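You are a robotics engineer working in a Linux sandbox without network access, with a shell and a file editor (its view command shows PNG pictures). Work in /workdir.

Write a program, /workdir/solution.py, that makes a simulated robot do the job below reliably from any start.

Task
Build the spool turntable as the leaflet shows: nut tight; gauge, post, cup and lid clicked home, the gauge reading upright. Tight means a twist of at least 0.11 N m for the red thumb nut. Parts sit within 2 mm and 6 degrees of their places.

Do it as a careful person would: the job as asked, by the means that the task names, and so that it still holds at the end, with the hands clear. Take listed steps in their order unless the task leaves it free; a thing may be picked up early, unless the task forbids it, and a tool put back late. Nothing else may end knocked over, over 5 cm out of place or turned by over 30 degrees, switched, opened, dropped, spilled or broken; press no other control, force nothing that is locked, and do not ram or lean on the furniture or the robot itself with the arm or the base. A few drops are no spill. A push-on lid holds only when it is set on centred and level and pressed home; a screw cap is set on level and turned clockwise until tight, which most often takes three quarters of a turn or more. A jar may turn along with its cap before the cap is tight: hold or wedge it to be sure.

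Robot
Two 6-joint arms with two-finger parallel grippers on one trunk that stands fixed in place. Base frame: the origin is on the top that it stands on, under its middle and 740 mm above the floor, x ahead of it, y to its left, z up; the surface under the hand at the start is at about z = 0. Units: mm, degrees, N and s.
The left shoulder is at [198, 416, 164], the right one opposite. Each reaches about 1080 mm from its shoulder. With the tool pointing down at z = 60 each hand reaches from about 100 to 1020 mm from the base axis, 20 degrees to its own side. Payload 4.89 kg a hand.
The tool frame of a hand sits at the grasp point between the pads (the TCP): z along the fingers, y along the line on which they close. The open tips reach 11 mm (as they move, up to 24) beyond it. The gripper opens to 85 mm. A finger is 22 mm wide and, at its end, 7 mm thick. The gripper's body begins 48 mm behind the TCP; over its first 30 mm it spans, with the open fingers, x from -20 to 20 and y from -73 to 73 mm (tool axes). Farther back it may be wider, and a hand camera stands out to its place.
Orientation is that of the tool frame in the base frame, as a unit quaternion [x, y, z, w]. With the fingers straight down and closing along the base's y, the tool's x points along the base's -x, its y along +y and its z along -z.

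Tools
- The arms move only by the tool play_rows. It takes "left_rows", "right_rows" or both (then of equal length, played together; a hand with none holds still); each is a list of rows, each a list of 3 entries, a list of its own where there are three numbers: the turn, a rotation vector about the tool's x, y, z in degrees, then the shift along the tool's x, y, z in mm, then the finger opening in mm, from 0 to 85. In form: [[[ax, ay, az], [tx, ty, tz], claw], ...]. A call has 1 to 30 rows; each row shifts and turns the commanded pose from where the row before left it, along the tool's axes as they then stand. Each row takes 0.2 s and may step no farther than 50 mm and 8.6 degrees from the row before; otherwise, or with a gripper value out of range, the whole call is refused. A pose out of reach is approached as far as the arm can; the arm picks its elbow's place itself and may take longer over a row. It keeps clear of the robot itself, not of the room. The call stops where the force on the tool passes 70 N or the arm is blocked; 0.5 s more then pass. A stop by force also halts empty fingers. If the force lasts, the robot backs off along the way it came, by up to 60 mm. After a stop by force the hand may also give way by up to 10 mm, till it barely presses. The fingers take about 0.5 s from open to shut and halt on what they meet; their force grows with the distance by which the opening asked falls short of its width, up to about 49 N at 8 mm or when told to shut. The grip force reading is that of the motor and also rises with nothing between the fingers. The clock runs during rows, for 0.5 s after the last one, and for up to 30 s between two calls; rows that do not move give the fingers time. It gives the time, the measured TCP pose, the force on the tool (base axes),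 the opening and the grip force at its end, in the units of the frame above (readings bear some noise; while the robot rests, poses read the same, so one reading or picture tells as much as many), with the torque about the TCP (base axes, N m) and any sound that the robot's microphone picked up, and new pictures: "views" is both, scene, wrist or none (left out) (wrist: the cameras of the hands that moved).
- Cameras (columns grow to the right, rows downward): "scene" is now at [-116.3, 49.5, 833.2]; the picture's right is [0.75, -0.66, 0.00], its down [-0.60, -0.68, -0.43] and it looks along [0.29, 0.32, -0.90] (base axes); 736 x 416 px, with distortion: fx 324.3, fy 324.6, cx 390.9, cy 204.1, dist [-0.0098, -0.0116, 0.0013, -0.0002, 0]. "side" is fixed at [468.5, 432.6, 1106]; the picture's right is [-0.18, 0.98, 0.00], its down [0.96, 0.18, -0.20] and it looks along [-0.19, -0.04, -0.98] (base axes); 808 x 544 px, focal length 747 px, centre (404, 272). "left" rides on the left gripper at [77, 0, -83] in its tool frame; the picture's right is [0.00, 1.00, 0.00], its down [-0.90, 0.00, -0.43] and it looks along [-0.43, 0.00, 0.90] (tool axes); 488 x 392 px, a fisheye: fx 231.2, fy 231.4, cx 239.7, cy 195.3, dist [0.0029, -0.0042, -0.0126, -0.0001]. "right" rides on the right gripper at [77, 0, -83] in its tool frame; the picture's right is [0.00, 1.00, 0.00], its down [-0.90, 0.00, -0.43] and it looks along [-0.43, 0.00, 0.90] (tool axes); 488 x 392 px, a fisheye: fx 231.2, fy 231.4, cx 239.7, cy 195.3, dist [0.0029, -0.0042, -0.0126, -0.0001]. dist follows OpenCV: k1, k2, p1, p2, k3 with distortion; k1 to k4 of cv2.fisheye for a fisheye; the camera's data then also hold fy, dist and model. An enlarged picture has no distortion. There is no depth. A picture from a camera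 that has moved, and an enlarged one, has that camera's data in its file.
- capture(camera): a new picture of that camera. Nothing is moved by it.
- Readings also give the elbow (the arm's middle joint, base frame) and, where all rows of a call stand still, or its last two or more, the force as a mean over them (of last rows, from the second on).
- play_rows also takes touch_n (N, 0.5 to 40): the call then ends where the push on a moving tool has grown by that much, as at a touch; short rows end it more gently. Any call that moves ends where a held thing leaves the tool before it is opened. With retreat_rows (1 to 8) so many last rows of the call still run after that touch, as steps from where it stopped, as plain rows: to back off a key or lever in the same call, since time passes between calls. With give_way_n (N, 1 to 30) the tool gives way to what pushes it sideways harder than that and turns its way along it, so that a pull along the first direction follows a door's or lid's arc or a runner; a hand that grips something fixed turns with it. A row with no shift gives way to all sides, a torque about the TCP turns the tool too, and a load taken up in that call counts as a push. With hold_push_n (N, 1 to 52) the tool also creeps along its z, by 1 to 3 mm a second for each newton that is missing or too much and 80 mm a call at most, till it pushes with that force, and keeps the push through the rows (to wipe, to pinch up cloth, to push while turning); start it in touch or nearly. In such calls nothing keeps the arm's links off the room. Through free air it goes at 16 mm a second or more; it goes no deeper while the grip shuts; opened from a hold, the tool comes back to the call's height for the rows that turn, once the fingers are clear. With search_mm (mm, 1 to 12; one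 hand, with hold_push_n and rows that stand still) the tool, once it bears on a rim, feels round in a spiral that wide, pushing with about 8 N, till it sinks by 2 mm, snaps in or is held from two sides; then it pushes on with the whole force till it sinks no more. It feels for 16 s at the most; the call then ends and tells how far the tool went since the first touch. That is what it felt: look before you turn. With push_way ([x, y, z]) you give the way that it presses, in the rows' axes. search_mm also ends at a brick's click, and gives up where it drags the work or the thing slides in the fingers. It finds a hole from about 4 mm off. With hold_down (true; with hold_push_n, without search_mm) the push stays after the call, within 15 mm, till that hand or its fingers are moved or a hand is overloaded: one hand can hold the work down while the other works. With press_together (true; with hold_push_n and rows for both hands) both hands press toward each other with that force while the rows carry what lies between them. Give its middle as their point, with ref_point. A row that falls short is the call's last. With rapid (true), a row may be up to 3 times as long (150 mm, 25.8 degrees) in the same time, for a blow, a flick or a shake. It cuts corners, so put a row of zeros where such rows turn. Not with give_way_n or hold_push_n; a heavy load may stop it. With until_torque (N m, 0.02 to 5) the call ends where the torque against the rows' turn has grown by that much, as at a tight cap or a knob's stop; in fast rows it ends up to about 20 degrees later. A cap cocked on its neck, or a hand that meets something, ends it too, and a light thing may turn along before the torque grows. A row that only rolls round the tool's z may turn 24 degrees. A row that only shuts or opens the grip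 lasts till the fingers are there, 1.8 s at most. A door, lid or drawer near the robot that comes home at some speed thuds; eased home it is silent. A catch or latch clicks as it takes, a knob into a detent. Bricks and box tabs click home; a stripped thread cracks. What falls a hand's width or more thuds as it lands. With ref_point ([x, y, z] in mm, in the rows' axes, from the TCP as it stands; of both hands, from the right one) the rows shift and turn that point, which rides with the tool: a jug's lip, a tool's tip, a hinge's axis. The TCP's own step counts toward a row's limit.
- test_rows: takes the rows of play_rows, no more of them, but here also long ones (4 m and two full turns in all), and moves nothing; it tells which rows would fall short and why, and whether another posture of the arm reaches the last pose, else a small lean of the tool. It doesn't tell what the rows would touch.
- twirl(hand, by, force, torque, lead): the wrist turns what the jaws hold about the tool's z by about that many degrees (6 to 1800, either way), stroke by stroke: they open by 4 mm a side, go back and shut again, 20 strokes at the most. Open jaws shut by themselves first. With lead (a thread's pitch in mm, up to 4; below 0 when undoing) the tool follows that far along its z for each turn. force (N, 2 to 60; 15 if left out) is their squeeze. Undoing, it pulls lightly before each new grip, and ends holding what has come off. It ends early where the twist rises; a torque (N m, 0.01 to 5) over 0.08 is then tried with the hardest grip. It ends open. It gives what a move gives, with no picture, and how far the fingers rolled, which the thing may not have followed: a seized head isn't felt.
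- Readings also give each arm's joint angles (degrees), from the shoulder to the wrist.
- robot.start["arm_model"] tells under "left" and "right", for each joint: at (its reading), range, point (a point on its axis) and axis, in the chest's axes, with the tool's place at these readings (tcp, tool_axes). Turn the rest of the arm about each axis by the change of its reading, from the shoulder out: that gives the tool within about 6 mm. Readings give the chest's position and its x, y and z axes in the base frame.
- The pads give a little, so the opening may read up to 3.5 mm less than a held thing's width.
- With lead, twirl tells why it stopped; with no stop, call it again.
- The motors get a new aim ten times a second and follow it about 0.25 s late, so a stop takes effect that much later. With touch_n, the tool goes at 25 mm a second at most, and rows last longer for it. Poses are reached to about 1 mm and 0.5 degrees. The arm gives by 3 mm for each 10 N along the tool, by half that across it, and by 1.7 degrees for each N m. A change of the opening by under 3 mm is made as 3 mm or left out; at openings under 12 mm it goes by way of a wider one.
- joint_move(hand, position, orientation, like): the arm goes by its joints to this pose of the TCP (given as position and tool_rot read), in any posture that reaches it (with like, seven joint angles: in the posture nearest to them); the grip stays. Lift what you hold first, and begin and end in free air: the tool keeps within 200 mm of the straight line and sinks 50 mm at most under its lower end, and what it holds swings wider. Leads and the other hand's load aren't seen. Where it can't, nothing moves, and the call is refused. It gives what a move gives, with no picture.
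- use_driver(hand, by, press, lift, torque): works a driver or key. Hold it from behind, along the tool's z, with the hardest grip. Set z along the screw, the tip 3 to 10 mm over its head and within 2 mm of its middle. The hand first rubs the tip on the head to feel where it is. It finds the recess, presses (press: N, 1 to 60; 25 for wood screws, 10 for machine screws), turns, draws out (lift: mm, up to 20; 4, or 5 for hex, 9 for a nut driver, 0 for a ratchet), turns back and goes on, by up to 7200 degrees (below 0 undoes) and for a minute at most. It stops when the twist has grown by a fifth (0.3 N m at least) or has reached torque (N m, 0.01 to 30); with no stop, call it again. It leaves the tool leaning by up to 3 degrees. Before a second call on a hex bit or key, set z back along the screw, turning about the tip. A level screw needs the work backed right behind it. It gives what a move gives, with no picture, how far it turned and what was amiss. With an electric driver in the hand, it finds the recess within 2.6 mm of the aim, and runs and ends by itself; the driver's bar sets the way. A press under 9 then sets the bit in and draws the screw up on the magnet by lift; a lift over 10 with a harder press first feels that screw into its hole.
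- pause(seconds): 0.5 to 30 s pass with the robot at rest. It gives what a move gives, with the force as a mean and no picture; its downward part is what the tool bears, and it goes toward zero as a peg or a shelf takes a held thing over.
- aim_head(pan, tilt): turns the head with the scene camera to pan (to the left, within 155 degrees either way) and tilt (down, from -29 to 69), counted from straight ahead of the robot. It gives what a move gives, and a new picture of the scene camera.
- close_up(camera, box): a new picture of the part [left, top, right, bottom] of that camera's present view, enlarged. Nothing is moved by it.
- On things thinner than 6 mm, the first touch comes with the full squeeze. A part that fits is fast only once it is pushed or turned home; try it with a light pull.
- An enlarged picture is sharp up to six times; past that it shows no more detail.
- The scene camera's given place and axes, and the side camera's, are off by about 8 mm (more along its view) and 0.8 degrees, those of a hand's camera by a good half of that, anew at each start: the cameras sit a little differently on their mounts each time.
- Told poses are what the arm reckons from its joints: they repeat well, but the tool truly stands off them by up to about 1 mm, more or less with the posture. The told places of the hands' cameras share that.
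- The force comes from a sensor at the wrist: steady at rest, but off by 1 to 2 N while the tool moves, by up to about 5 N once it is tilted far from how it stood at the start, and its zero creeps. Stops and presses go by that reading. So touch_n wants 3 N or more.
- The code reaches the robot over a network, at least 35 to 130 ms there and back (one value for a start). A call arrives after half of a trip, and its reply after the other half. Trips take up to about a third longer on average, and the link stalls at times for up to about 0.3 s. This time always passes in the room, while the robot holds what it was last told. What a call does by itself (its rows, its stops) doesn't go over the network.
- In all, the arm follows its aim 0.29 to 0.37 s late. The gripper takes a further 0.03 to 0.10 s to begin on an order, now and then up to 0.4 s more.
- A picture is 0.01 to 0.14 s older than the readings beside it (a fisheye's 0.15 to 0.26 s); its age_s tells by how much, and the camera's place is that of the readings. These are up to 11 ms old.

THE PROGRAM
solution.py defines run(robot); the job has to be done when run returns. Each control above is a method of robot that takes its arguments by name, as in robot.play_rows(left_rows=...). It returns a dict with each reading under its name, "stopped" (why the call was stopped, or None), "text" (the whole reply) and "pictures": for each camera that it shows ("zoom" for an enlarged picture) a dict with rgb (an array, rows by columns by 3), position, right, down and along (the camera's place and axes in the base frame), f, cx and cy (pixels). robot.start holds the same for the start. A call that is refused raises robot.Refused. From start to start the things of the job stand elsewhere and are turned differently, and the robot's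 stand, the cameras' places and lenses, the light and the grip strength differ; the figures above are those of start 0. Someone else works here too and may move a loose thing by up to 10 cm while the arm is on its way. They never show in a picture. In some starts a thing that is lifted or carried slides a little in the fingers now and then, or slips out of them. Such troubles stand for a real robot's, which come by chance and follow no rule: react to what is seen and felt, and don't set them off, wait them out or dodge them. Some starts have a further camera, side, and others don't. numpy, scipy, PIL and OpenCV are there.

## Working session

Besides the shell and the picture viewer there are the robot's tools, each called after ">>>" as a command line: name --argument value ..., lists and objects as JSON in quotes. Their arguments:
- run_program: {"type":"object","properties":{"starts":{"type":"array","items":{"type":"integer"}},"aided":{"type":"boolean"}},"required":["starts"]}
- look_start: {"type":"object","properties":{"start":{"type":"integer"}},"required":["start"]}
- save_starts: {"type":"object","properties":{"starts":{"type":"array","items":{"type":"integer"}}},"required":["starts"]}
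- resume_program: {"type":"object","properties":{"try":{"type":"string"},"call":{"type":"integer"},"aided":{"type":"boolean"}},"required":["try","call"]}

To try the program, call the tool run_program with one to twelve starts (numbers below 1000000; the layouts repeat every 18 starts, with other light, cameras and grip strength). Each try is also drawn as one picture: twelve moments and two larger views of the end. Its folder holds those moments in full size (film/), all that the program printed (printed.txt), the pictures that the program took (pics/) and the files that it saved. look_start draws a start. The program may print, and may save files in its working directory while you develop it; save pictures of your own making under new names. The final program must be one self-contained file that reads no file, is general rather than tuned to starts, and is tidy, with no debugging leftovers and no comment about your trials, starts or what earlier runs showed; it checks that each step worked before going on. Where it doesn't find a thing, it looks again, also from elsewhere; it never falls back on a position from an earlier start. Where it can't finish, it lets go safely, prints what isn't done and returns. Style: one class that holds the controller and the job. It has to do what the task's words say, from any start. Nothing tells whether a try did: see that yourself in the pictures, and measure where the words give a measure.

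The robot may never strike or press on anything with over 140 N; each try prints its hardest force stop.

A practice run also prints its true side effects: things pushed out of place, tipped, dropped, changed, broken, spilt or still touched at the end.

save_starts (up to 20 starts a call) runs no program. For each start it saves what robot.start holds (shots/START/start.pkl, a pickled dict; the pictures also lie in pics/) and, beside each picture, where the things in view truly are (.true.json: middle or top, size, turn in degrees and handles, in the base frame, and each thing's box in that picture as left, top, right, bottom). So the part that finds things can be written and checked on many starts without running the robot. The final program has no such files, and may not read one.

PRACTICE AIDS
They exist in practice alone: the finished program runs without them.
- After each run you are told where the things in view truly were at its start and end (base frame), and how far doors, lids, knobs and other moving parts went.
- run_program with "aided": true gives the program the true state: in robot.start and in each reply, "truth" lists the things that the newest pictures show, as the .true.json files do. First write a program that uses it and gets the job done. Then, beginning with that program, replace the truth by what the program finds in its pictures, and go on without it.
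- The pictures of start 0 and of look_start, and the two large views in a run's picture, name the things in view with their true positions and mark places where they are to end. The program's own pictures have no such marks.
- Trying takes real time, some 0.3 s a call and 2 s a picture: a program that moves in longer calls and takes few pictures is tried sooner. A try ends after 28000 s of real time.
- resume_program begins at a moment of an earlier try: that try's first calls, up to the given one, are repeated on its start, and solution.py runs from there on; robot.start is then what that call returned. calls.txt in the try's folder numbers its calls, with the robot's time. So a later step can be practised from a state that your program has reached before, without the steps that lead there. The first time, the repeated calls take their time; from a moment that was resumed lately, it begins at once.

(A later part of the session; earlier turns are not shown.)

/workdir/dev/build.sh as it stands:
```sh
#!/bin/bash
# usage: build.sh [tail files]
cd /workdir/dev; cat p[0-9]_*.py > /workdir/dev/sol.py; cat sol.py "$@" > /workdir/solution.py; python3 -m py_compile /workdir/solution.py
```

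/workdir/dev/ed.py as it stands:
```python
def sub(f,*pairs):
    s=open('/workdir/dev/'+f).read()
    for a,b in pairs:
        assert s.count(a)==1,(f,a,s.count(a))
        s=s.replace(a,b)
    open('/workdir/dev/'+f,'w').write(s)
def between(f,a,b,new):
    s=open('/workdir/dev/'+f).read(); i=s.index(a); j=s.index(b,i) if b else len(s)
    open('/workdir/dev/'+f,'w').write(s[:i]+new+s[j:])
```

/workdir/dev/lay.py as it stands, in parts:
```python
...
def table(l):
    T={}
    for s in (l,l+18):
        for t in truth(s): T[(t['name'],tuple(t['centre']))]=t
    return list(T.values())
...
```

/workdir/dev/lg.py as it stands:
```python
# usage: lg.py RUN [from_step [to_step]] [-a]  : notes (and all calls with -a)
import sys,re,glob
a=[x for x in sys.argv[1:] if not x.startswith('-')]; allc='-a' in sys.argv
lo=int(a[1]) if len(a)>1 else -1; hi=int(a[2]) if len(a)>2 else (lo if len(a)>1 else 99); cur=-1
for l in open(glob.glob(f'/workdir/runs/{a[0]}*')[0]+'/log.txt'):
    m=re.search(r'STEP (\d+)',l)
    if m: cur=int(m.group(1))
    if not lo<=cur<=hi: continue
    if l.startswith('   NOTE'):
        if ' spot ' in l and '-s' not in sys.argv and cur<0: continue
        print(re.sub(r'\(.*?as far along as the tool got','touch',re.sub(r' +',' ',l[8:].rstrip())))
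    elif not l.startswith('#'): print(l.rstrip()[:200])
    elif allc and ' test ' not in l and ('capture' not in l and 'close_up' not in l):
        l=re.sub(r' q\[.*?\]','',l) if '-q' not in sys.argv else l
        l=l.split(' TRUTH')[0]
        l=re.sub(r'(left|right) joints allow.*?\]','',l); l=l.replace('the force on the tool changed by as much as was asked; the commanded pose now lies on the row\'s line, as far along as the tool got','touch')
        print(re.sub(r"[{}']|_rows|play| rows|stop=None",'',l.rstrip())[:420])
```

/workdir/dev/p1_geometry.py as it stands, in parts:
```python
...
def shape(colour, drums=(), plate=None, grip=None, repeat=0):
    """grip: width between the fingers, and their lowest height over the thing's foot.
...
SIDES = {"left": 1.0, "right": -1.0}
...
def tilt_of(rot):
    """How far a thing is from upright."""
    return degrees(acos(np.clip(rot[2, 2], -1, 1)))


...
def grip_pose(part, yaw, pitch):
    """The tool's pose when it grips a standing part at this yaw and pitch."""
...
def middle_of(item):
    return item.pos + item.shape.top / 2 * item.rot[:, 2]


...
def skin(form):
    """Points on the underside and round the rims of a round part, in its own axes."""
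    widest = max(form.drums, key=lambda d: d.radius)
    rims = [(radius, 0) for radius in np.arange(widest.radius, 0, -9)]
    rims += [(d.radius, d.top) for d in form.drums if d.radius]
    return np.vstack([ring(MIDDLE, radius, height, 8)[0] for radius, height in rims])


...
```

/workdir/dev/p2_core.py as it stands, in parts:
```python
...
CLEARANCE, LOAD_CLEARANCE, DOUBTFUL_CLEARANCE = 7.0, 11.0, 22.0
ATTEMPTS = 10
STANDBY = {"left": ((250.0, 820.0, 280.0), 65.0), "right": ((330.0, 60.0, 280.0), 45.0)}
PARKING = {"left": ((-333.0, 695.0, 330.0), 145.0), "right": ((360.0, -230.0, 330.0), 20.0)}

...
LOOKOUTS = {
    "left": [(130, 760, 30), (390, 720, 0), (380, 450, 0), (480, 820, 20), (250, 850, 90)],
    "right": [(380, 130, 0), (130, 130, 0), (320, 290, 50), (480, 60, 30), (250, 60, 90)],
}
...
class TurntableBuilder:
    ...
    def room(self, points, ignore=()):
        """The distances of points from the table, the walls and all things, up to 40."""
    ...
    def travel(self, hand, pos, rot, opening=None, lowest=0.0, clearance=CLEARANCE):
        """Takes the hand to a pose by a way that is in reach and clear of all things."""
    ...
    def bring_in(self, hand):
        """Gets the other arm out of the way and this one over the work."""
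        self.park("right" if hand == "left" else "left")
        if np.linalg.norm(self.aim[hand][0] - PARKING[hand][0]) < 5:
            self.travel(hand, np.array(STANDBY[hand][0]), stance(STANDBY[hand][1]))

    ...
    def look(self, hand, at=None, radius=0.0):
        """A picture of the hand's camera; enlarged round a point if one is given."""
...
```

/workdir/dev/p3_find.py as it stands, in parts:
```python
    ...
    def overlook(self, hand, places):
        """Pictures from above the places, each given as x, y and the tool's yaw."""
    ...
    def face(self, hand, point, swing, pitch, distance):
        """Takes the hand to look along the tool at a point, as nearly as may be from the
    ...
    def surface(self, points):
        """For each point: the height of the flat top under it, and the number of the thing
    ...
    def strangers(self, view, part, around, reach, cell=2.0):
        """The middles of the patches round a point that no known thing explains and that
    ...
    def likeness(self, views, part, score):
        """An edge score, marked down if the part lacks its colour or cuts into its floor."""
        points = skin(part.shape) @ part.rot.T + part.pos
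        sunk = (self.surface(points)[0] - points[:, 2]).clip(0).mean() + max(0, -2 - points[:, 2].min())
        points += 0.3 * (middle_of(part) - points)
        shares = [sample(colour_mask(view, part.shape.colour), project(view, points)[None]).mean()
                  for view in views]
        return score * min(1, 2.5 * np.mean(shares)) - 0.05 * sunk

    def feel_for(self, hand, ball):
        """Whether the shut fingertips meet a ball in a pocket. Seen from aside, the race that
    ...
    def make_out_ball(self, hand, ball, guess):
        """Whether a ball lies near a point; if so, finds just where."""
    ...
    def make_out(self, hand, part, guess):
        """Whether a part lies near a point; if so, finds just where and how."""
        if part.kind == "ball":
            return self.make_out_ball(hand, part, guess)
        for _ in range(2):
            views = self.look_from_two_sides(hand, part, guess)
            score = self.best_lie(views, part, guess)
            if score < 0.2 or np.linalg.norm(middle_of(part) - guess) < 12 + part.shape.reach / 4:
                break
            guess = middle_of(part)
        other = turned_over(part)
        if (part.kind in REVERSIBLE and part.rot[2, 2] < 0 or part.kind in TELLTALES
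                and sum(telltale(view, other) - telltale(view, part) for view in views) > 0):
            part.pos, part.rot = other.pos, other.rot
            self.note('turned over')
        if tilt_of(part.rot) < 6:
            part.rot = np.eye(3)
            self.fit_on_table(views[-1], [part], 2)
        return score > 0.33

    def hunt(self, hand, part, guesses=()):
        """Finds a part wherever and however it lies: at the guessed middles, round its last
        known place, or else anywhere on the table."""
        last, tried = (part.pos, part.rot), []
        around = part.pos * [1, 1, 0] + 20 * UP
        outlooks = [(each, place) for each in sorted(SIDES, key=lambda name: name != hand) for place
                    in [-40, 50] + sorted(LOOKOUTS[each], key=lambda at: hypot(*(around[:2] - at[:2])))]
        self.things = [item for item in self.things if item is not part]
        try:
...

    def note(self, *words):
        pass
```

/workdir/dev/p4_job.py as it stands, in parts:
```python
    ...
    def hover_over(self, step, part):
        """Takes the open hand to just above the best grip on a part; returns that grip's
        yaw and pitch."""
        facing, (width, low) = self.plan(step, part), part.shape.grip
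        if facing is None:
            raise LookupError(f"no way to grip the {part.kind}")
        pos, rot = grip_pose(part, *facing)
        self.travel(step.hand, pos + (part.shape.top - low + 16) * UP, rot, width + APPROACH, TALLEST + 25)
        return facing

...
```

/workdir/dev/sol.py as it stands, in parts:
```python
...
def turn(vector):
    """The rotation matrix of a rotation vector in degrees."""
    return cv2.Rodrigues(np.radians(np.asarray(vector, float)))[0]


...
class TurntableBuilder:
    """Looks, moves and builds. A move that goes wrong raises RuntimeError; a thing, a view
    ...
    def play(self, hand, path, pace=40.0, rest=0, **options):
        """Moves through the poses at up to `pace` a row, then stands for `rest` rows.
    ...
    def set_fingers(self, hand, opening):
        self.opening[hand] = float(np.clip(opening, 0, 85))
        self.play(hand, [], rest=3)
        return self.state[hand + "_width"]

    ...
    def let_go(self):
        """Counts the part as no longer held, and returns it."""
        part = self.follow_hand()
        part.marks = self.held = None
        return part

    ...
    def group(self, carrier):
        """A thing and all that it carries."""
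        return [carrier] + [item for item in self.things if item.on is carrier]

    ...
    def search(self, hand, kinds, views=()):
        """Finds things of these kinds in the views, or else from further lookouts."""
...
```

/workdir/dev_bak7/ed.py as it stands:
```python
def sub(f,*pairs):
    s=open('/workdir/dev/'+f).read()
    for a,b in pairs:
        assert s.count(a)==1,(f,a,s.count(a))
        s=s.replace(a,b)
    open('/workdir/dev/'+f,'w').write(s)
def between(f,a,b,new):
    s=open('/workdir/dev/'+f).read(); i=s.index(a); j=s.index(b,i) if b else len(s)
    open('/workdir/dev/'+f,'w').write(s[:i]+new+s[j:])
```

```bash
cd /workdir/dev && cat > /tmp/g2.py <<'E'
import re,glob,numpy as np,collections
# last 'made out' of each hunt (accepted), followed by the result of the next grip
res=collections.defaultdict(list)
for run in sorted(glob.glob('/workdir/runs/0[345]*/log.txt')):
    L=[l for l in open(run).read().split('\n') if l.startswith('   NOTE')]
    last=None; trouble=False
    for l in L:
        if 'STEP' in l: trouble=False; last=None
        if 'TROUBLE' in l:
            trouble=True
            if last and ('did not close' in l or 'not where it was' in l or 'met something' in l): res[last[0]].append((last[1],'x')); 
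            last=None
        m=re.search(r'made out (\w+) (-?[\d.]+)',l)
        if m and trouble: last=(m.group(1),float(m.group(2)))
        if last and re.search(r' (marks|put down|placed|inserted|pushed) ',l) and 'placed' not in l: res[last[0]].append((last[1],'')); last=None
for k,v in res.items(): print(k,len(v),' '.join(f'{s:.2f}{x}' for s,x in sorted(v))[:330])
E
python3 /tmp/g2.py
```

```text
spool 35 0.40 0.52 0.57 0.58 0.60 0.62x 0.63 0.63 0.64 0.65 0.65 0.67 0.67 0.67 0.69 0.70 0.70 0.71 0.71 0.71 0.71 0.71x 0.72 0.73 0.74 0.76 0.76 0.77 0.78 0.78 0.78 0.80 0.81 0.81 0.82
pod 90 0.39x 0.42 0.45x 0.51 0.55 0.55 0.55 0.55 0.56 0.61 0.61 0.61 0.61 0.61 0.61 0.61 0.62 0.62 0.63 0.63 0.63 0.64 0.64 0.65 0.66 0.66 0.66 0.67 0.67 0.67 0.67 0.67 0.68 0.68 0.68 0.69 0.69 0.69 0.69 0.69 0.69 0.70 0.70 0.70 0.70 0.70 0.70 0.70 0.70 0.71 0.71 0.71 0.72 0.72 0.72 0.73 0.73 0.73 0.73 0.73 0.73 0.73 0.74 0.74 0.75 0.7
ball 51 0.21x 0.21x 0.21x 0.21x 0.22x 0.22x 0.22x 0.22x 0.23x 0.24x 0.24x 0.26x 0.29x 0.29x 0.30x 0.33x 0.35x 0.37x 0.41x 0.43x 0.44x 0.46 0.47 0.47x 0.51x 0.51x 0.55x 0.60x 0.61x 0.62x 0.63x 0.63x 0.64x 0.64x 0.64x 0.64x 0.64x 0.65x 0.66x 0.66x 0.71x 0.71x 0.74x 0.75x 0.75x 0.75x 0.75x 0.75x 0.76x 0.76x 0.76x
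cage 41 0.49 0.53 0.61 0.72 0.72 0.77 0.77 0.78 0.79 0.80 0.80 0.80 0.80 0.82 0.82 0.83 0.83 0.85 0.85 0.86 0.86 0.86 0.87 0.88 0.88 0.88 0.89 0.89 0.90 0.90 0.90 0.90 0.90 0.90 0.91 0.92 0.92 0.92 0.92 0.93 0.93
platter 42 0.53 0.53 0.57 0.58 0.58 0.58 0.61 0.61 0.63 0.63 0.64 0.65 0.65 0.68 0.71 0.71 0.72 0.72 0.73 0.73 0.74 0.74 0.75 0.75 0.75 0.76 0.79 0.79 0.80 0.80 0.80 0.81 0.81 0.81 0.81x 0.82x 0.83 0.83 0.84 0.84 0.85 0.87
cup 39 0.50 0.58 0.60 0.63 0.63 0.64 0.65 0.66 0.66 0.67 0.68 0.69 0.69 0.70 0.70 0.70 0.72 0.73 0.73 0.74 0.75 0.75 0.75x 0.76 0.76 0.77 0.77 0.77 0.78 0.78 0.78 0.79 0.80 0.81 0.82 0.82 0.82 0.83 0.84
lid 39 0.41 0.44x 0.47 0.50 0.51 0.53 0.53 0.53 0.54 0.57 0.59 0.59 0.61 0.62 0.63 0.64 0.65 0.66 0.67 0.67 0.67 0.68 0.69 0.69 0.70 0.70 0.70 0.72 0.72 0.74 0.74 0.74 0.75 0.76 0.78 0.82 0.82x 0.83 0.83x
nut 39 0.44 0.48 0.55 0.63 0.64 0.64 0.65 0.65 0.68 0.68 0.69 0.70 0.71 0.72 0.73 0.76 0.76 0.78 0.78 0.78 0.78 0.80 0.81 0.81 0.82 0.83 0.84 0.84 0.84 0.85 0.85 0.85 0.85 0.85 0.85 0.86 0.86 0.87 0.88
gauge 66 0.53 0.53 0.54 0.54 0.56 0.61 0.61 0.62 0.63 0.65 0.67 0.67 0.67 0.68 0.70 0.71 0.71 0.71 0.72 0.73 0.73 0.73 0.75 0.75 0.76x 0.77 0.77 0.77 0.77 0.77 0.77 0.78 0.78 0.78 0.79 0.79 0.79 0.79 0.79 0.80 0.80 0.80 0.80 0.80 0.81 0.81 0.81 0.81 0.81 0.81 0.81 0.81 0.82 0.82 0.82 0.83 0.83 0.83 0.84 0.85 0.85 0.86 0.86 0.89 0.93 0.95
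race 51 0.65 0.72 0.73 0.74 0.75 0.76 0.77 0.77 0.77 0.78 0.78 0.78 0.79 0.79 0.79 0.80 0.80 0.81 0.81 0.81 0.81 0.81 0.82 0.83 0.83 0.83 0.84 0.84 0.84 0.84 0.84 0.85 0.85 0.85 0.85 0.85 0.87 0.87 0.87 0.87 0.87 0.87x 0.88 0.88 0.88 0.88 0.88 0.88 0.89 0.90 0.90
post 31 0.35x 0.41 0.57 0.59 0.60 0.60 0.64 0.66 0.66 0.66 0.67 0.68 0.70 0.70 0.72 0.72 0.73 0.74 0.75 0.75 0.76 0.76 0.76 0.77 0.77 0.78 0.78 0.80 0.81 0.83 0.85
felt 31 0.41 0.41x 0.43 0.52 0.53 0.56 0.56 0.57 0.57 0.58 0.58 0.60 0.60 0.61 0.62 0.62 0.62 0.64 0.68 0.70 0.71 0.71 0.72 0.72 0.72 0.74 0.75 0.76 0.76 0.80 0.81
```

```bash
cd /workdir/dev && python3 - <<'E'
from ed import sub, between
between('p3_find.py','    def hunt(self','    def note(self','''    def leads(self, hand, part, guesses):
        """Points at which to look for a part, each with the hand that is to look: the guesses,
        odd patches round its last known place, and then those anywhere on the table."""
        last = part.pos
        for hand in sorted(SIDES, key=lambda name: name != hand):
            for place in [-40, 50] + sorted(LOOKOUTS[hand], key=lambda at: hypot(*(last[:2] - at[:2]))):
                with suppress(LookupError):
                    if place in LOOKOUTS[hand]:
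                        view, reach, around = self.overlook(hand, [place])[0], 280, place
                    else:
                        self.bring_in(hand)
                        self.face(hand, last * [1, 1, 0], place, -10, 150)
                        view, reach, around = self.look(hand), 190, last
                    self.note('outlook', hand, place)
                    patches = [at for at in self.strangers(view, part, around, reach)
                               if self.room(at[None])[0] > -4]
                    yield from ((hand, point) for point in [*guesses, *patches])

    def hunt(self, hand, part, guesses=()):
        """Finds a part wherever and however it lies. A faint likeness, such as an empty site
        also has, counts only if nothing better turns up."""
        best, least, tried = (part.pos, part.rot), FAINT_LIKENESS, []
        self.things = [item for item in self.things if item is not part]
        try:
            for hand, point in self.leads(hand, part, guesses):
                if all(np.linalg.norm(point - other) > 10 for other in tried):
                    with suppress(LookupError):
                        score = self.make_out(hand, part, point)
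                        tried.append(point)
                        if score > least and all(
                                hypot(*(middle_of(twin) - middle_of(part))[:2]) > part.shape.reach
                                for twin in self.things if twin.kind == part.kind):
                            best, least = (part.pos.copy(), part.rot), score
                if least > CLEAR_LIKENESS:
                    break
        finally:
            part.pos, part.rot = best
            floor = self.surface(skin(part.shape) + part.pos)[0].max()
            self.things.append(part)
        if least == FAINT_LIKENESS:
            raise LookupError(f"the {part.kind} is not to be seen")
        if not tilt_of(part.rot) and abs(part.pos[2] - floor) < 4:
            part.pos[2] = floor

''')
sub('p3_find.py',
('''        """Whether a part lies near a point; if so, finds just where and how."""
        if part.kind == "ball":
            return self.make_out_ball(hand, part, guess)
''','''        """Finds just where and how a part would lie near a point; returns the likeness."""
        if part.kind == "ball":
            return float(self.make_out_ball(hand, part, guess))
'''),
("        return score > 0.33\n\n    def leads","        return score\n\n    def leads"))
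sub('p2_core.py',("ATTEMPTS = 10\n","ATTEMPTS = 10\nFAINT_LIKENESS, CLEAR_LIKENESS = 0.33, 0.52\n"))
sub('p4_job.py',
("""        pos, rot = grip_pose(part, *facing)
        self.travel(step.hand, pos + (part""","""        pos, rot = grip_pose(part, *facing)
        self.bring_in(step.hand)
        self.travel(step.hand, pos + (part"""))
E
sed -n '/^def move_together/,/^def gaps/p;/^def turned_over/,/^def tipping/p' p1_geometry.py; grep -n "hunt(" p*.py; python3 lg.py 051_start108 | grep -A14 "TROUBLE the ball is not\|TROUBLE the fingers did not\|cup has slid" | cut -c1-170 | head -90
```

```text
def turned_over(item):
    return thing(item.kind, item.pos + item.shape.top * item.rot[:, 2], item.rot @ turn([180, 0, 0]))


def tipping(item):
def move_together(things, shift, spin):
    """Turns the things about the first one's origin, then shifts them."""
    pivot = things[0].pos.copy()
    for each in things:
        each.pos = pivot + spin @ (each.pos - pivot) + shift
        each.rot = spin @ each.rot


def gaps(item, points):
p3_find.py:84:            self.hunt(hand, thing(kind, (*TABLE_MIDDLE, 0)))
p3_find.py:351:    def hunt(self, hand, part, guesses=()):
p4_job.py:306:            self.hunt(step.hand, part, [middle_of(part)])
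p4_job.py:309:            self.hunt(step.hand, part, [middle_of(part)])
p4_job.py:560:            self.hunt(step.hand, part, guesses)
#422 828s TROUBLE the ball is not where it was
 at mount_next:1988 > pick:1730 LookupError
#428 840s base 0.62 [ 0.22 -0.17 0.06] [311.4 418.93 0. ] -98.17
#433 850s spot tray 0.4 [405.49 662.64 0. ]
#436 857s outlook left -40
#436 857s stranger [320.02 483.25 23. ] 1.41
#436 857s stranger [434.02 621.25 13. ] 1.32
#436 857s stranger [348.02 437.25 29. ] 1.32
#436 857s stranger [298.02 471.25 29. ] 1.27
#436 857s stranger [346.02 459.25 23. ] 1.24
#436 857s stranger [354.02 471.25 29. ] 0.94
#436 857s stranger [334.02 485.25 29. ] 0.94
#436 857s stranger [292.02 445.25 29. ] 0.82
#436 857s stranger [328.02 445.25 34. ] 0.54
#436 857s stranger [284.02 431.25 23. ] 0.51
--
#570 1085s TROUBLE the ball is not on its site
 at mount_next:1990 > finish:1857 RuntimeError
#576 1095s base 0.63 [ 1.03 -0.37 0.28] [311.32 418.9 0. ] -98.17
#579 1098s outlook left -40
#579 1098s stranger [318.83 485.22 23. ] 2.38
#579 1098s stranger [312.83 461.22 37.5 ] 0.68
#579 1098s stranger [328.83 445.22 34. ] 0.65
#579 1098s stranger [284.83 429.22 23. ] 0.49
#579 1098s stranger [288.83 471.22 23. ] 0.48
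#579 1098s stranger [280.83 443.22 29. ] 0.33
#579 1098s stranger [320.83 413.22 29. ] 0.26
#579 1098s stranger [348.83 431.22 29. ] 0.22
#585 1108s stranger [324.33 484.72 23. ] 2.73
#585 1108s stranger [326.33 468.72 29. ] 1.42
#585 1108s stranger [310.33 471.72 29. ] 1.07
--
#838 1760s TROUBLE the cup has slid in the fingers
 at mount_next:1989 > insert:1771 > take_aim:1756 > check_grip:1591 RuntimeError
#843 1774s put down [320.1 179.87 28.08] 0.0 [ 0.2 0.23 11.77]
#850 1786s base 0.52 [ 0.52 -1.58 0.05] [306.43 411.71 0. ] -97.76
#854 1795s outlook right -40
#854 1795s stranger [320.6 175.69 10.65] 1.0
#854 1795s stranger [330.16 194.81 10.65] 0.22
#860 1804s made out cup 0.69 [320.28 178.83 -0.3 ] [-0.01 -0. 1. ] [(0.69, 0), (0.56, 180), (0.55, 180), (0.35, 140), (0.33, 140)]
#860 1804s plan cup (30, 0) 4.35
#864 1824s base 0.53 [-0.31 -0. -0.03] [306.15 411.85 0. ] -97.81
#866 1824s placed 0.58 True [-0.51 1.18 -1.92] 0.0
#866 1824s plan cup (30, 0) 4.35
#870 1834s sight cup 0.6 True [0. 0.28 0. ] -0.0
#874 1841s grip cup 29.6 40.9 [-0.2 -0.4 -0.2] [ 0.52 0.36 -0.15]
#875 1841s sight cup 0.38 True [-0.4 -0.02 0. ] -0.0
--
#972 2028s TROUBLE the fingers did not close on the felt
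 at mount_next:1973 > recover:1947 > take_up:1913 > grasp:1661 RuntimeError
#978 2038s base 0.55 [-0. -0.14 -0. ] [306.25 411.99 0. ] -97.86
#981 2044s outlook right -40
#987 2053s made out felt 0.43 [342.07 330.14 65.8 ] [-0.56 -0.34 0.76] [(0.43, 40), (0.42, 40), (0.41, 40), (0.4, 120), (0.4, 40)]
#987 2053s take up right 31.47 -5.0 6.25
#993 2074s grip felt 19.9 3.0 [ 0.3 -0.3 4.6] [0.47 0.78 2.67]
#998 2090s put down [311.65 200.39 29.49] -45.0 [ 0.25 -0.19 3.66]
#1005 2103s base 0.53 [0.26 0.15 0.02] [306.41 411.74 0. ] -97.78
#1009 2111s outlook right -40
#1009 2111s stranger [289.61 199.15 9. ] 1.0
#1015 2121s made out felt 0.61 [291.09 200.93 0.28] [-0.01 -0. 1. ] [(0.61, 0), (0.6, 0), (0.34, 20), (0.34, 10), (0.22, 110)]
#1015 2121s plan felt (60, 0) 4.1
#1018 2135s base 0.54 [-0.02 -0.07 -0. ] [306.42 411.81 0. ] -97.84
#1020 2135s placed 0.59 True [-0.86 0.94 -1.52] 0.0
```

```bash
cd /workdir/dev && python3 - <<'E'
from ed import sub
sub('p3_find.py',
('''        """Finds a part wherever and however it lies. A faint likeness, such as an empty site
        also has, counts only if nothing better turns up."""
        best, least, tried = (part.pos, part.rot), FAINT_LIKENESS, []
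''','''        """Finds a part wherever and however it lies. A grey part has a faint likeness to
        its empty site, so that counts only if nothing better turns up."""
        best, least, tried = (part.pos, part.rot), FAINT_LIKENESS, []
        enough = CLEAR_LIKENESS if part.shape.colour == "grey" else FAINT_LIKENESS
'''),
("                if least > CLEAR_LIKENESS:\n","                if least > enough:\n"))
E
cat > t_drop3.py <<'E'

# drops the grey parts a little beside their sites, so that the site stays empty
import random
DROPS = None
SEED = 0
_come_down = TurntableBuilder.come_down
def come_down(self, hand, pos, rot, height, point):
    global DROPS
    if DROPS is None:
        rng = random.Random(int(self.robot.start['pictures']['left']['rgb'].sum()) + SEED)
        DROPS = {n: (rng.uniform(0, 360), rng.uniform(8, 32) if rng.random() < 0.75 else 0) for n in (0, 1, 2, 3, 4, 11, 12, 13, 14, 15, 16, 17) if rng.random() < (0.8 if n in (0, 1, 2, 12, 13) else 0.3)}
    if self.held and self.number in DROPS:
        way, far = DROPS.pop(self.number)
        here = self.aim[hand][0]
        self.play(hand, [(here + turn([0, 0, way]) @ (far, 0, 2), rot)], pace=4, touch_n=5, rest=2)
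        self.set_fingers(hand, min(85, self.state[hand + '_width'] + 8))
        TROUBLES_IN.append((self.number, round(far)))
        raise RuntimeError(f"the {self.let_go().kind} slipped INJECTED {far:.0f} mm aside")
    return _come_down(self, hand, pos, rot, height, point)
TurntableBuilder.come_down = come_down
TROUBLES_IN = []
_dump = dump
def dump():
    print('dropped at steps', TROUBLES_IN); _dump()
E
./build.sh t_rec.py t_run.py t_drop3.py
```

```text
(no output)
```

>>> run_program --starts '[113,122,108,115,118,119]' --aided true

```text
start 113: the program ran to its end; ended at 1596 s after 804 calls; force stops 0; side effects: none; picture: runs/052_start113/film.png
truly, at the start (base frame, mm): turntable base middle [306.0, 430.0, 31.0], turned -98.0 degrees; race disc middle [188.0, 629.0, 7.0], turned -107.0 degrees; ball cage middle [281.0, 787.0, 7.0], turned -83.0 degrees; spool platter middle [289.0, 229.0, 10.0], turned -98.0 degrees; sample spool middle [490.0, 94.0, 22.0], turned -71.0 degrees; steel ball middle [410.0, 698.0, 13.0], turned -99.0 degrees; steel ball middle [402.0, 653.0, 13.0], turned -99.0 degrees; steel ball middle [395.0, 607.0, 13.0], turned -99.0 degrees; steel ball middle [455.0, 691.0, 13.0], turned -99.0 degrees; steel ball middle [448.0, 645.0, 13.0], turned -99.0 degrees; steel ball middle [441.0, 600.0, 13.0], turned -99.0 degrees; felt plug middle [470.0, 208.0, 9.0], turned -112.0 degrees; desiccant pod middle [333.0, 692.0, 20.0], turned -68.0 degrees; desiccant pod middle [526.0, 749.0, 20.0], turned -126.0 degrees; red thumb nut middle [128.0, 221.0, 7.0], turned -100.0 degrees; wiper post middle [478.0, 303.0, 24.0], turned -52.0 degrees
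truly, at the end (base frame, mm): turntable base middle [300.0, 416.0, 31.0], turned -98.0 degrees; race disc middle [304.0, 440.0, 19.0], turned -159.0 degrees; ball cage middle [304.0, 440.0, 22.0], turned -97.0 degrees; spool platter middle [303.0, 440.0, 40.0], turned 179.0 degrees; sample spool middle [303.0, 440.0, 58.0], turned -109.0 degrees; steel ball middle [275.0, 462.0, 23.0], turned 172.0 degrees; steel ball middle [338.0, 455.0, 23.0], turned -125.0 degrees; steel ball middle [299.0, 404.0, 23.0], turned -67.0 degrees; steel ball middle [269.0, 425.0, 23.0], turned -129.0 degrees; steel ball middle [309.0, 478.0, 23.0], turned 125.0 degrees; steel ball middle [333.0, 419.0, 23.0], turned -9.0 degrees; felt plug middle [332.0, 331.0, 72.0], turned -89.0 degrees; desiccant pod middle [263.0, 512.0, 32.0], turned 26.0 degrees; desiccant pod middle [362.0, 499.0, 32.0], turned -117.0 degrees; red thumb nut middle [304.0, 440.0, 58.0], turned 168.0 degrees; wiper post middle [331.0, 331.0, 36.0], turned -62.0 degrees
troubles: [] cpu 177
dropped at steps [(0, 21), (1, 0), (13, 32)]

start 122: the program ran to its end; ended at 2012 s after 1029 calls; force stops 0; side effects: none; picture: runs/052_start122/film.png
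truly, at the start (base frame, mm): turntable base middle [242.0, 417.0, 31.0], turned -90.0 degrees; race disc middle [85.0, 593.0, 7.0], turned -79.0 degrees; ball cage middle [129.0, 770.0, 7.0], turned -74.0 degrees; spool platter middle [80.0, 228.0, 10.0], turned -100.0 degrees; sample spool middle [363.0, 102.0, 22.0], turned -107.0 degrees; steel ball middle [296.0, 699.0, 13.0], turned -95.0 degrees; steel ball middle [292.0, 653.0, 13.0], turned -95.0 degrees; steel ball middle [288.0, 607.0, 13.0], turned -95.0 degrees; steel ball middle [342.0, 695.0, 13.0], turned -95.0 degrees; steel ball middle [338.0, 649.0, 13.0], turned -95.0 degrees; steel ball middle [334.0, 603.0, 13.0], turned -95.0 degrees; felt plug middle [223.0, 165.0, 9.0], turned -85.0 degrees; desiccant pod middle [250.0, 814.0, 20.0], turned -106.0 degrees; desiccant pod middle [220.0, 694.0, 20.0], turned -94.0 degrees; red thumb nut middle [191.0, 81.0, 7.0], turned -66.0 degrees; wiper post middle [226.0, 243.0, 24.0], turned -122.0 degrees
truly, at the end (base frame, mm): turntable base middle [263.0, 402.0, 31.0], turned -90.0 degrees; race disc middle [263.0, 427.0, 19.0], turned -155.0 degrees; ball cage middle [263.0, 428.0, 22.0], turned -150.0 degrees; spool platter middle [263.0, 426.0, 40.0], turned -175.0 degrees; sample spool middle [263.0, 426.0, 58.0], turned -138.0 degrees; steel ball middle [233.0, 445.0, 23.0], turned 162.0 degrees; steel ball middle [296.0, 445.0, 23.0], turned -133.0 degrees; steel ball middle [264.0, 391.0, 23.0], turned 150.0 degrees; steel ball middle [232.0, 409.0, 23.0], turned -118.0 degrees; steel ball middle [264.0, 464.0, 23.0], turned -89.0 degrees; steel ball middle [296.0, 409.0, 23.0], turned 178.0 degrees; felt plug middle [305.0, 321.0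, 72.0], turned -86.0 degrees; desiccant pod middle [314.0, 493.0, 32.0], turned -52.0 degrees; desiccant pod middle [214.0, 493.0, 32.0], turned 42.0 degrees; red thumb nut middle [264.0, 427.0, 58.0], turned 120.0 degrees; wiper post middle [305.0, 321.0, 36.0], turned -122.0 degrees
troubles: ['180s the fingers did not close on the pod', '278s the pod slipped out of the fingers', '1848s the right hand fell short'] cpu 286
dropped at steps [(0, 0), (1, 0), (2, 0), (12, 26)]

start 108: the program ran to its end; ended at 2145 s after 1060 calls; force stops 0; side effects: none; picture: runs/052_start108/film.png
truly, at the start (base frame, mm): turntable base middle [312.0, 419.0, 31.0], turned -98.0 degrees; race disc middle [270.0, 618.0, 7.0], turned -88.0 degrees; ball cage middle [221.0, 767.0, 7.0], turned -84.0 degrees; spool platter middle [191.0, 222.0, 10.0], turned -85.0 degrees; sample spool middle [483.0, 95.0, 22.0], turned -75.0 degrees; steel ball middle [375.0, 704.0, 13.0], turned -79.0 degrees; steel ball middle [384.0, 659.0, 13.0], turned -79.0 degrees; steel ball middle [393.0, 613.0, 13.0], turned -79.0 degrees; steel ball middle [420.0, 713.0, 13.0], turned -79.0 degrees; steel ball middle [429.0, 667.0, 13.0], turned -79.0 degrees; steel ball middle [438.0, 622.0, 13.0], turned -79.0 degrees; felt plug middle [382.0, 150.0, 9.0], turned -109.0 degrees; desiccant pod middle [310.0, 719.0, 20.0], turned -82.0 degrees; desiccant pod middle [458.0, 822.0, 20.0], turned -83.0 degrees; red thumb nut middle [280.0, 80.0, 7.0], turned -100.0 degrees; wiper post middle [379.0, 221.0, 24.0], turned -108.0 degrees
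truly, at the end (base frame, mm): turntable base middle [310.0, 411.0, 31.0], turned -97.0 degrees; race disc middle [314.0, 436.0, 19.0], turned -126.0 degrees; ball cage middle [314.0, 436.0, 22.0], turned 142.0 degrees; spool platter middle [313.0, 436.0, 40.0], turned -167.0 degrees; sample spool middle [312.0, 436.0, 58.0], turned -111.0 degrees; steel ball middle [285.0, 459.0, 23.0], turned -168.0 degrees; steel ball middle [349.0, 450.0, 23.0], turned -107.0 degrees; steel ball middle [310.0, 401.0, 23.0], turned -48.0 degrees; steel ball middle [281.0, 423.0, 23.0], turned -123.0 degrees; steel ball middle [319.0, 473.0, 23.0], turned 148.0 degrees; steel ball middle [343.0, 414.0, 23.0], turned 28.0 degrees; felt plug middle [342.0, 327.0, 72.0], turned -102.0 degrees; desiccant pod middle [272.0, 508.0, 32.0], turned 56.0 degrees; desiccant pod middle [371.0, 495.0, 32.0], turned -106.0 degrees; red thumb nut middle [314.0, 436.0, 58.0], turned 147.0 degrees; wiper post middle [342.0, 326.0, 36.0], turned -115.0 degrees
troubles: ['497s the gauge slipped out of the fingers', '1116s the ball is not where it was', '1431s the right hand fell short'] cpu 280
dropped at steps [(0, 9), (2, 26), (3, 0), (4, 9), (12, 26), (16, 26)]

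start 115: the program ran to its end; ended at 2525 s after 1227 calls; force stops 0; side effects: none; picture: runs/052_start115/film.png
truly, at the start (base frame, mm): turntable base middle [283.0, 423.0, 31.0], turned -92.0 degrees; race disc middle [81.0, 553.0, 7.0], turned -96.0 degrees; ball cage middle [131.0, 770.0, 7.0], turned -64.0 degrees; spool platter middle [98.0, 248.0, 10.0], turned -115.0 degrees; sample spool middle [433.0, 120.0, 22.0], turned -123.0 degrees; steel ball middle [312.0, 699.0, 13.0], turned -85.0 degrees; steel ball middle [316.0, 653.0, 13.0], turned -85.0 degrees; steel ball middle [320.0, 607.0, 13.0], turned -85.0 degrees; steel ball middle [358.0, 703.0, 13.0], turned -85.0 degrees; steel ball middle [362.0, 657.0, 13.0], turned -85.0 degrees; steel ball middle [366.0, 611.0, 13.0], turned -85.0 degrees; felt plug middle [391.0, 313.0, 9.0], turned -92.0 degrees; desiccant pod middle [243.0, 779.0, 20.0], turned -76.0 degrees; desiccant pod middle [426.0, 739.0, 20.0], turned -74.0 degrees; red thumb nut middle [108.0, 125.0, 7.0], turned -59.0 degrees; wiper post middle [257.0, 223.0, 24.0], turned -86.0 degrees
truly, at the end (base frame, mm): turntable base middle [282.0, 416.0, 31.0], turned -92.0 degrees; race disc middle [282.0, 441.0, 19.0], turned 7.0 degrees; ball cage middle [282.0, 441.0, 22.0], turned -152.0 degrees; spool platter middle [282.0, 441.0, 40.0], turned -31.0 degrees; sample spool middle [282.0, 441.0, 58.0], turned -169.0 degrees; steel ball middle [251.0, 460.0, 23.0], turned -176.0 degrees; steel ball middle [314.0, 458.0, 23.0], turned -111.0 degrees; steel ball middle [281.0, 404.0, 23.0], turned 146.0 degrees; steel ball middle [250.0, 424.0, 23.0], turned -129.0 degrees; steel ball middle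 [283.0, 477.0, 23.0], turned -52.0 degrees; steel ball middle [313.0, 422.0, 23.0], turned -171.0 degrees; felt plug middle [321.0, 335.0, 72.0], turned -65.0 degrees; desiccant pod middle [334.0, 506.0, 32.0], turned -10.0 degrees; desiccant pod middle [235.0, 509.0, 32.0], turned -121.0 degrees; red thumb nut middle [282.0, 441.0, 58.0], turned 49.0 degrees; wiper post middle [321.0, 335.0, 36.0], turned -60.0 degrees
troubles: [] cpu 428
dropped at steps [(1, 24), (2, 22), (3, 29), (4, 26), (11, 13), (12, 22), (13, 8), (14, 24)]

start 118: the program ran to its end; ended at 2603 s after 1259 calls; force stops 0; side effects: none; picture: runs/052_start118/film.png
truly, at the start (base frame, mm): turntable base middle [303.0, 426.0, 31.0], turned -97.0 degrees; race disc middle [211.0, 620.0, 7.0], turned -92.0 degrees; ball cage middle [213.0, 780.0, 7.0], turned -98.0 degrees; spool platter middle [266.0, 234.0, 10.0], turned -94.0 degrees; sample spool middle [471.0, 110.0, 22.0], turned -102.0 degrees; steel ball middle [400.0, 702.0, 13.0], turned -100.0 degrees; steel ball middle [391.0, 656.0, 13.0], turned -100.0 degrees; steel ball middle [383.0, 611.0, 13.0], turned -100.0 degrees; steel ball middle [445.0, 694.0, 13.0], turned -100.0 degrees; steel ball middle [437.0, 648.0, 13.0], turned -100.0 degrees; steel ball middle [428.0, 603.0, 13.0], turned -100.0 degrees; felt plug middle [367.0, 271.0, 9.0], turned -95.0 degrees; desiccant pod middle [409.0, 821.0, 20.0], turned -107.0 degrees; desiccant pod middle [506.0, 718.0, 20.0], turned -122.0 degrees; red thumb nut middle [152.0, 129.0, 7.0], turned -82.0 degrees; wiper post middle [414.0, 341.0, 24.0], turned -118.0 degrees
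truly, at the end (base frame, mm): turntable base middle [290.0, 417.0, 31.0], turned -97.0 degrees; race disc middle [293.0, 442.0, 19.0], turned -143.0 degrees; ball cage middle [293.0, 442.0, 22.0], turned -156.0 degrees; spool platter middle [293.0, 442.0, 40.0], turned 160.0 degrees; sample spool middle [293.0, 442.0, 58.0], turned -124.0 degrees; steel ball middle [263.0, 463.0, 23.0], turned 172.0 degrees; steel ball middle [326.0, 456.0, 23.0], turned -127.0 degrees; steel ball middle [289.0, 406.0, 23.0], turned -69.0 degrees; steel ball middle [259.0, 426.0, 23.0], turned -114.0 degrees; steel ball middle [297.0, 478.0, 23.0], turned 125.0 degrees; steel ball middle [321.0, 420.0, 23.0], turned 6.0 degrees; felt plug middle [323.0, 333.0, 72.0], turned -87.0 degrees; desiccant pod middle [350.0, 502.0, 32.0], turned -172.0 degrees; desiccant pod middle [251.0, 513.0, 32.0], turned 115.0 degrees; red thumb nut middle [293.0, 442.0, 58.0], turned 81.0 degrees; wiper post middle [322.0, 333.0, 36.0], turned 167.0 degrees
troubles: ['2350s the cup could not be stood up'] cpu 398
dropped at steps [(0, 17), (1, 11), (2, 19), (11, 20), (12, 14), (13, 12), (14, 14)]

start 119: the program ran to its end; ended at 1452 s after 924 calls; force stops 0; side effects: none; picture: runs/052_start119/film.png
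truly, at the start (base frame, mm): turntable base middle [250.0, 424.0, 31.0], turned -96.0 degrees; race disc middle [88.0, 546.0, 7.0], turned -103.0 degrees; ball cage middle [169.0, 781.0, 7.0], turned -44.0 degrees; spool platter middle [90.0, 280.0, 10.0], turned -85.0 degrees; sample spool middle [376.0, 106.0, 22.0], turned -82.0 degrees; steel ball middle [284.0, 699.0, 13.0], turned -89.0 degrees; steel ball middle [284.0, 653.0, 13.0], turned -89.0 degrees; steel ball middle [285.0, 607.0, 13.0], turned -89.0 degrees; steel ball middle [330.0, 699.0, 13.0], turned -89.0 degrees; steel ball middle [330.0, 653.0, 13.0], turned -89.0 degrees; steel ball middle [331.0, 607.0, 13.0], turned -89.0 degrees; felt plug middle [274.0, 207.0, 9.0], turned -117.0 degrees; desiccant pod middle [197.0, 664.0, 20.0], turned -100.0 degrees; desiccant pod middle [279.0, 786.0, 20.0], turned -105.0 degrees; red thumb nut middle [158.0, 106.0, 7.0], turned -89.0 degrees; wiper post middle [296.0, 272.0, 24.0], turned -107.0 degrees
truly, at the end (base frame, mm): turntable base middle [250.0, 424.0, 31.0], turned -96.0 degrees; race disc middle [88.0, 546.0, 7.0], turned -103.0 degrees; ball cage middle [169.0, 781.0, 7.0], turned -44.0 degrees; spool platter middle [90.0, 280.0, 10.0], turned -85.0 degrees; sample spool middle [376.0, 106.0, 22.0], turned -82.0 degrees; steel ball middle [284.0, 699.0, 13.0], turned -89.0 degrees; steel ball middle [284.0, 653.0, 13.0], turned -89.0 degrees; steel ball middle [285.0, 607.0, 13.0], turned -89.0 degrees; steel ball middle [330.0, 699.0, 13.0], turned -89.0 degrees; steel ball middle [330.0, 653.0, 13.0], turned -89.0 degrees; steel ball middle [331.0, 607.0, 13.0], turned -89.0 degrees; felt plug middle [274.0, 207.0, 9.0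], turned -117.0 degrees; desiccant pod middle [201.0, 468.0, 25.0], turned 169.0 degrees; desiccant pod middle [279.0, 786.0, 20.0], turned -105.0 degrees; red thumb nut middle [158.0, 106.0, 7.0], turned -89.0 degrees; wiper post middle [296.0, 272.0, 24.0], turned -107.0 degrees
EXIT step too long
troubles: ['222s the left hand fell short', '1116s no way to grip the pod', '1225s no way to grip the pod'] cpu 522
dropped at steps [(0, 20)]
```

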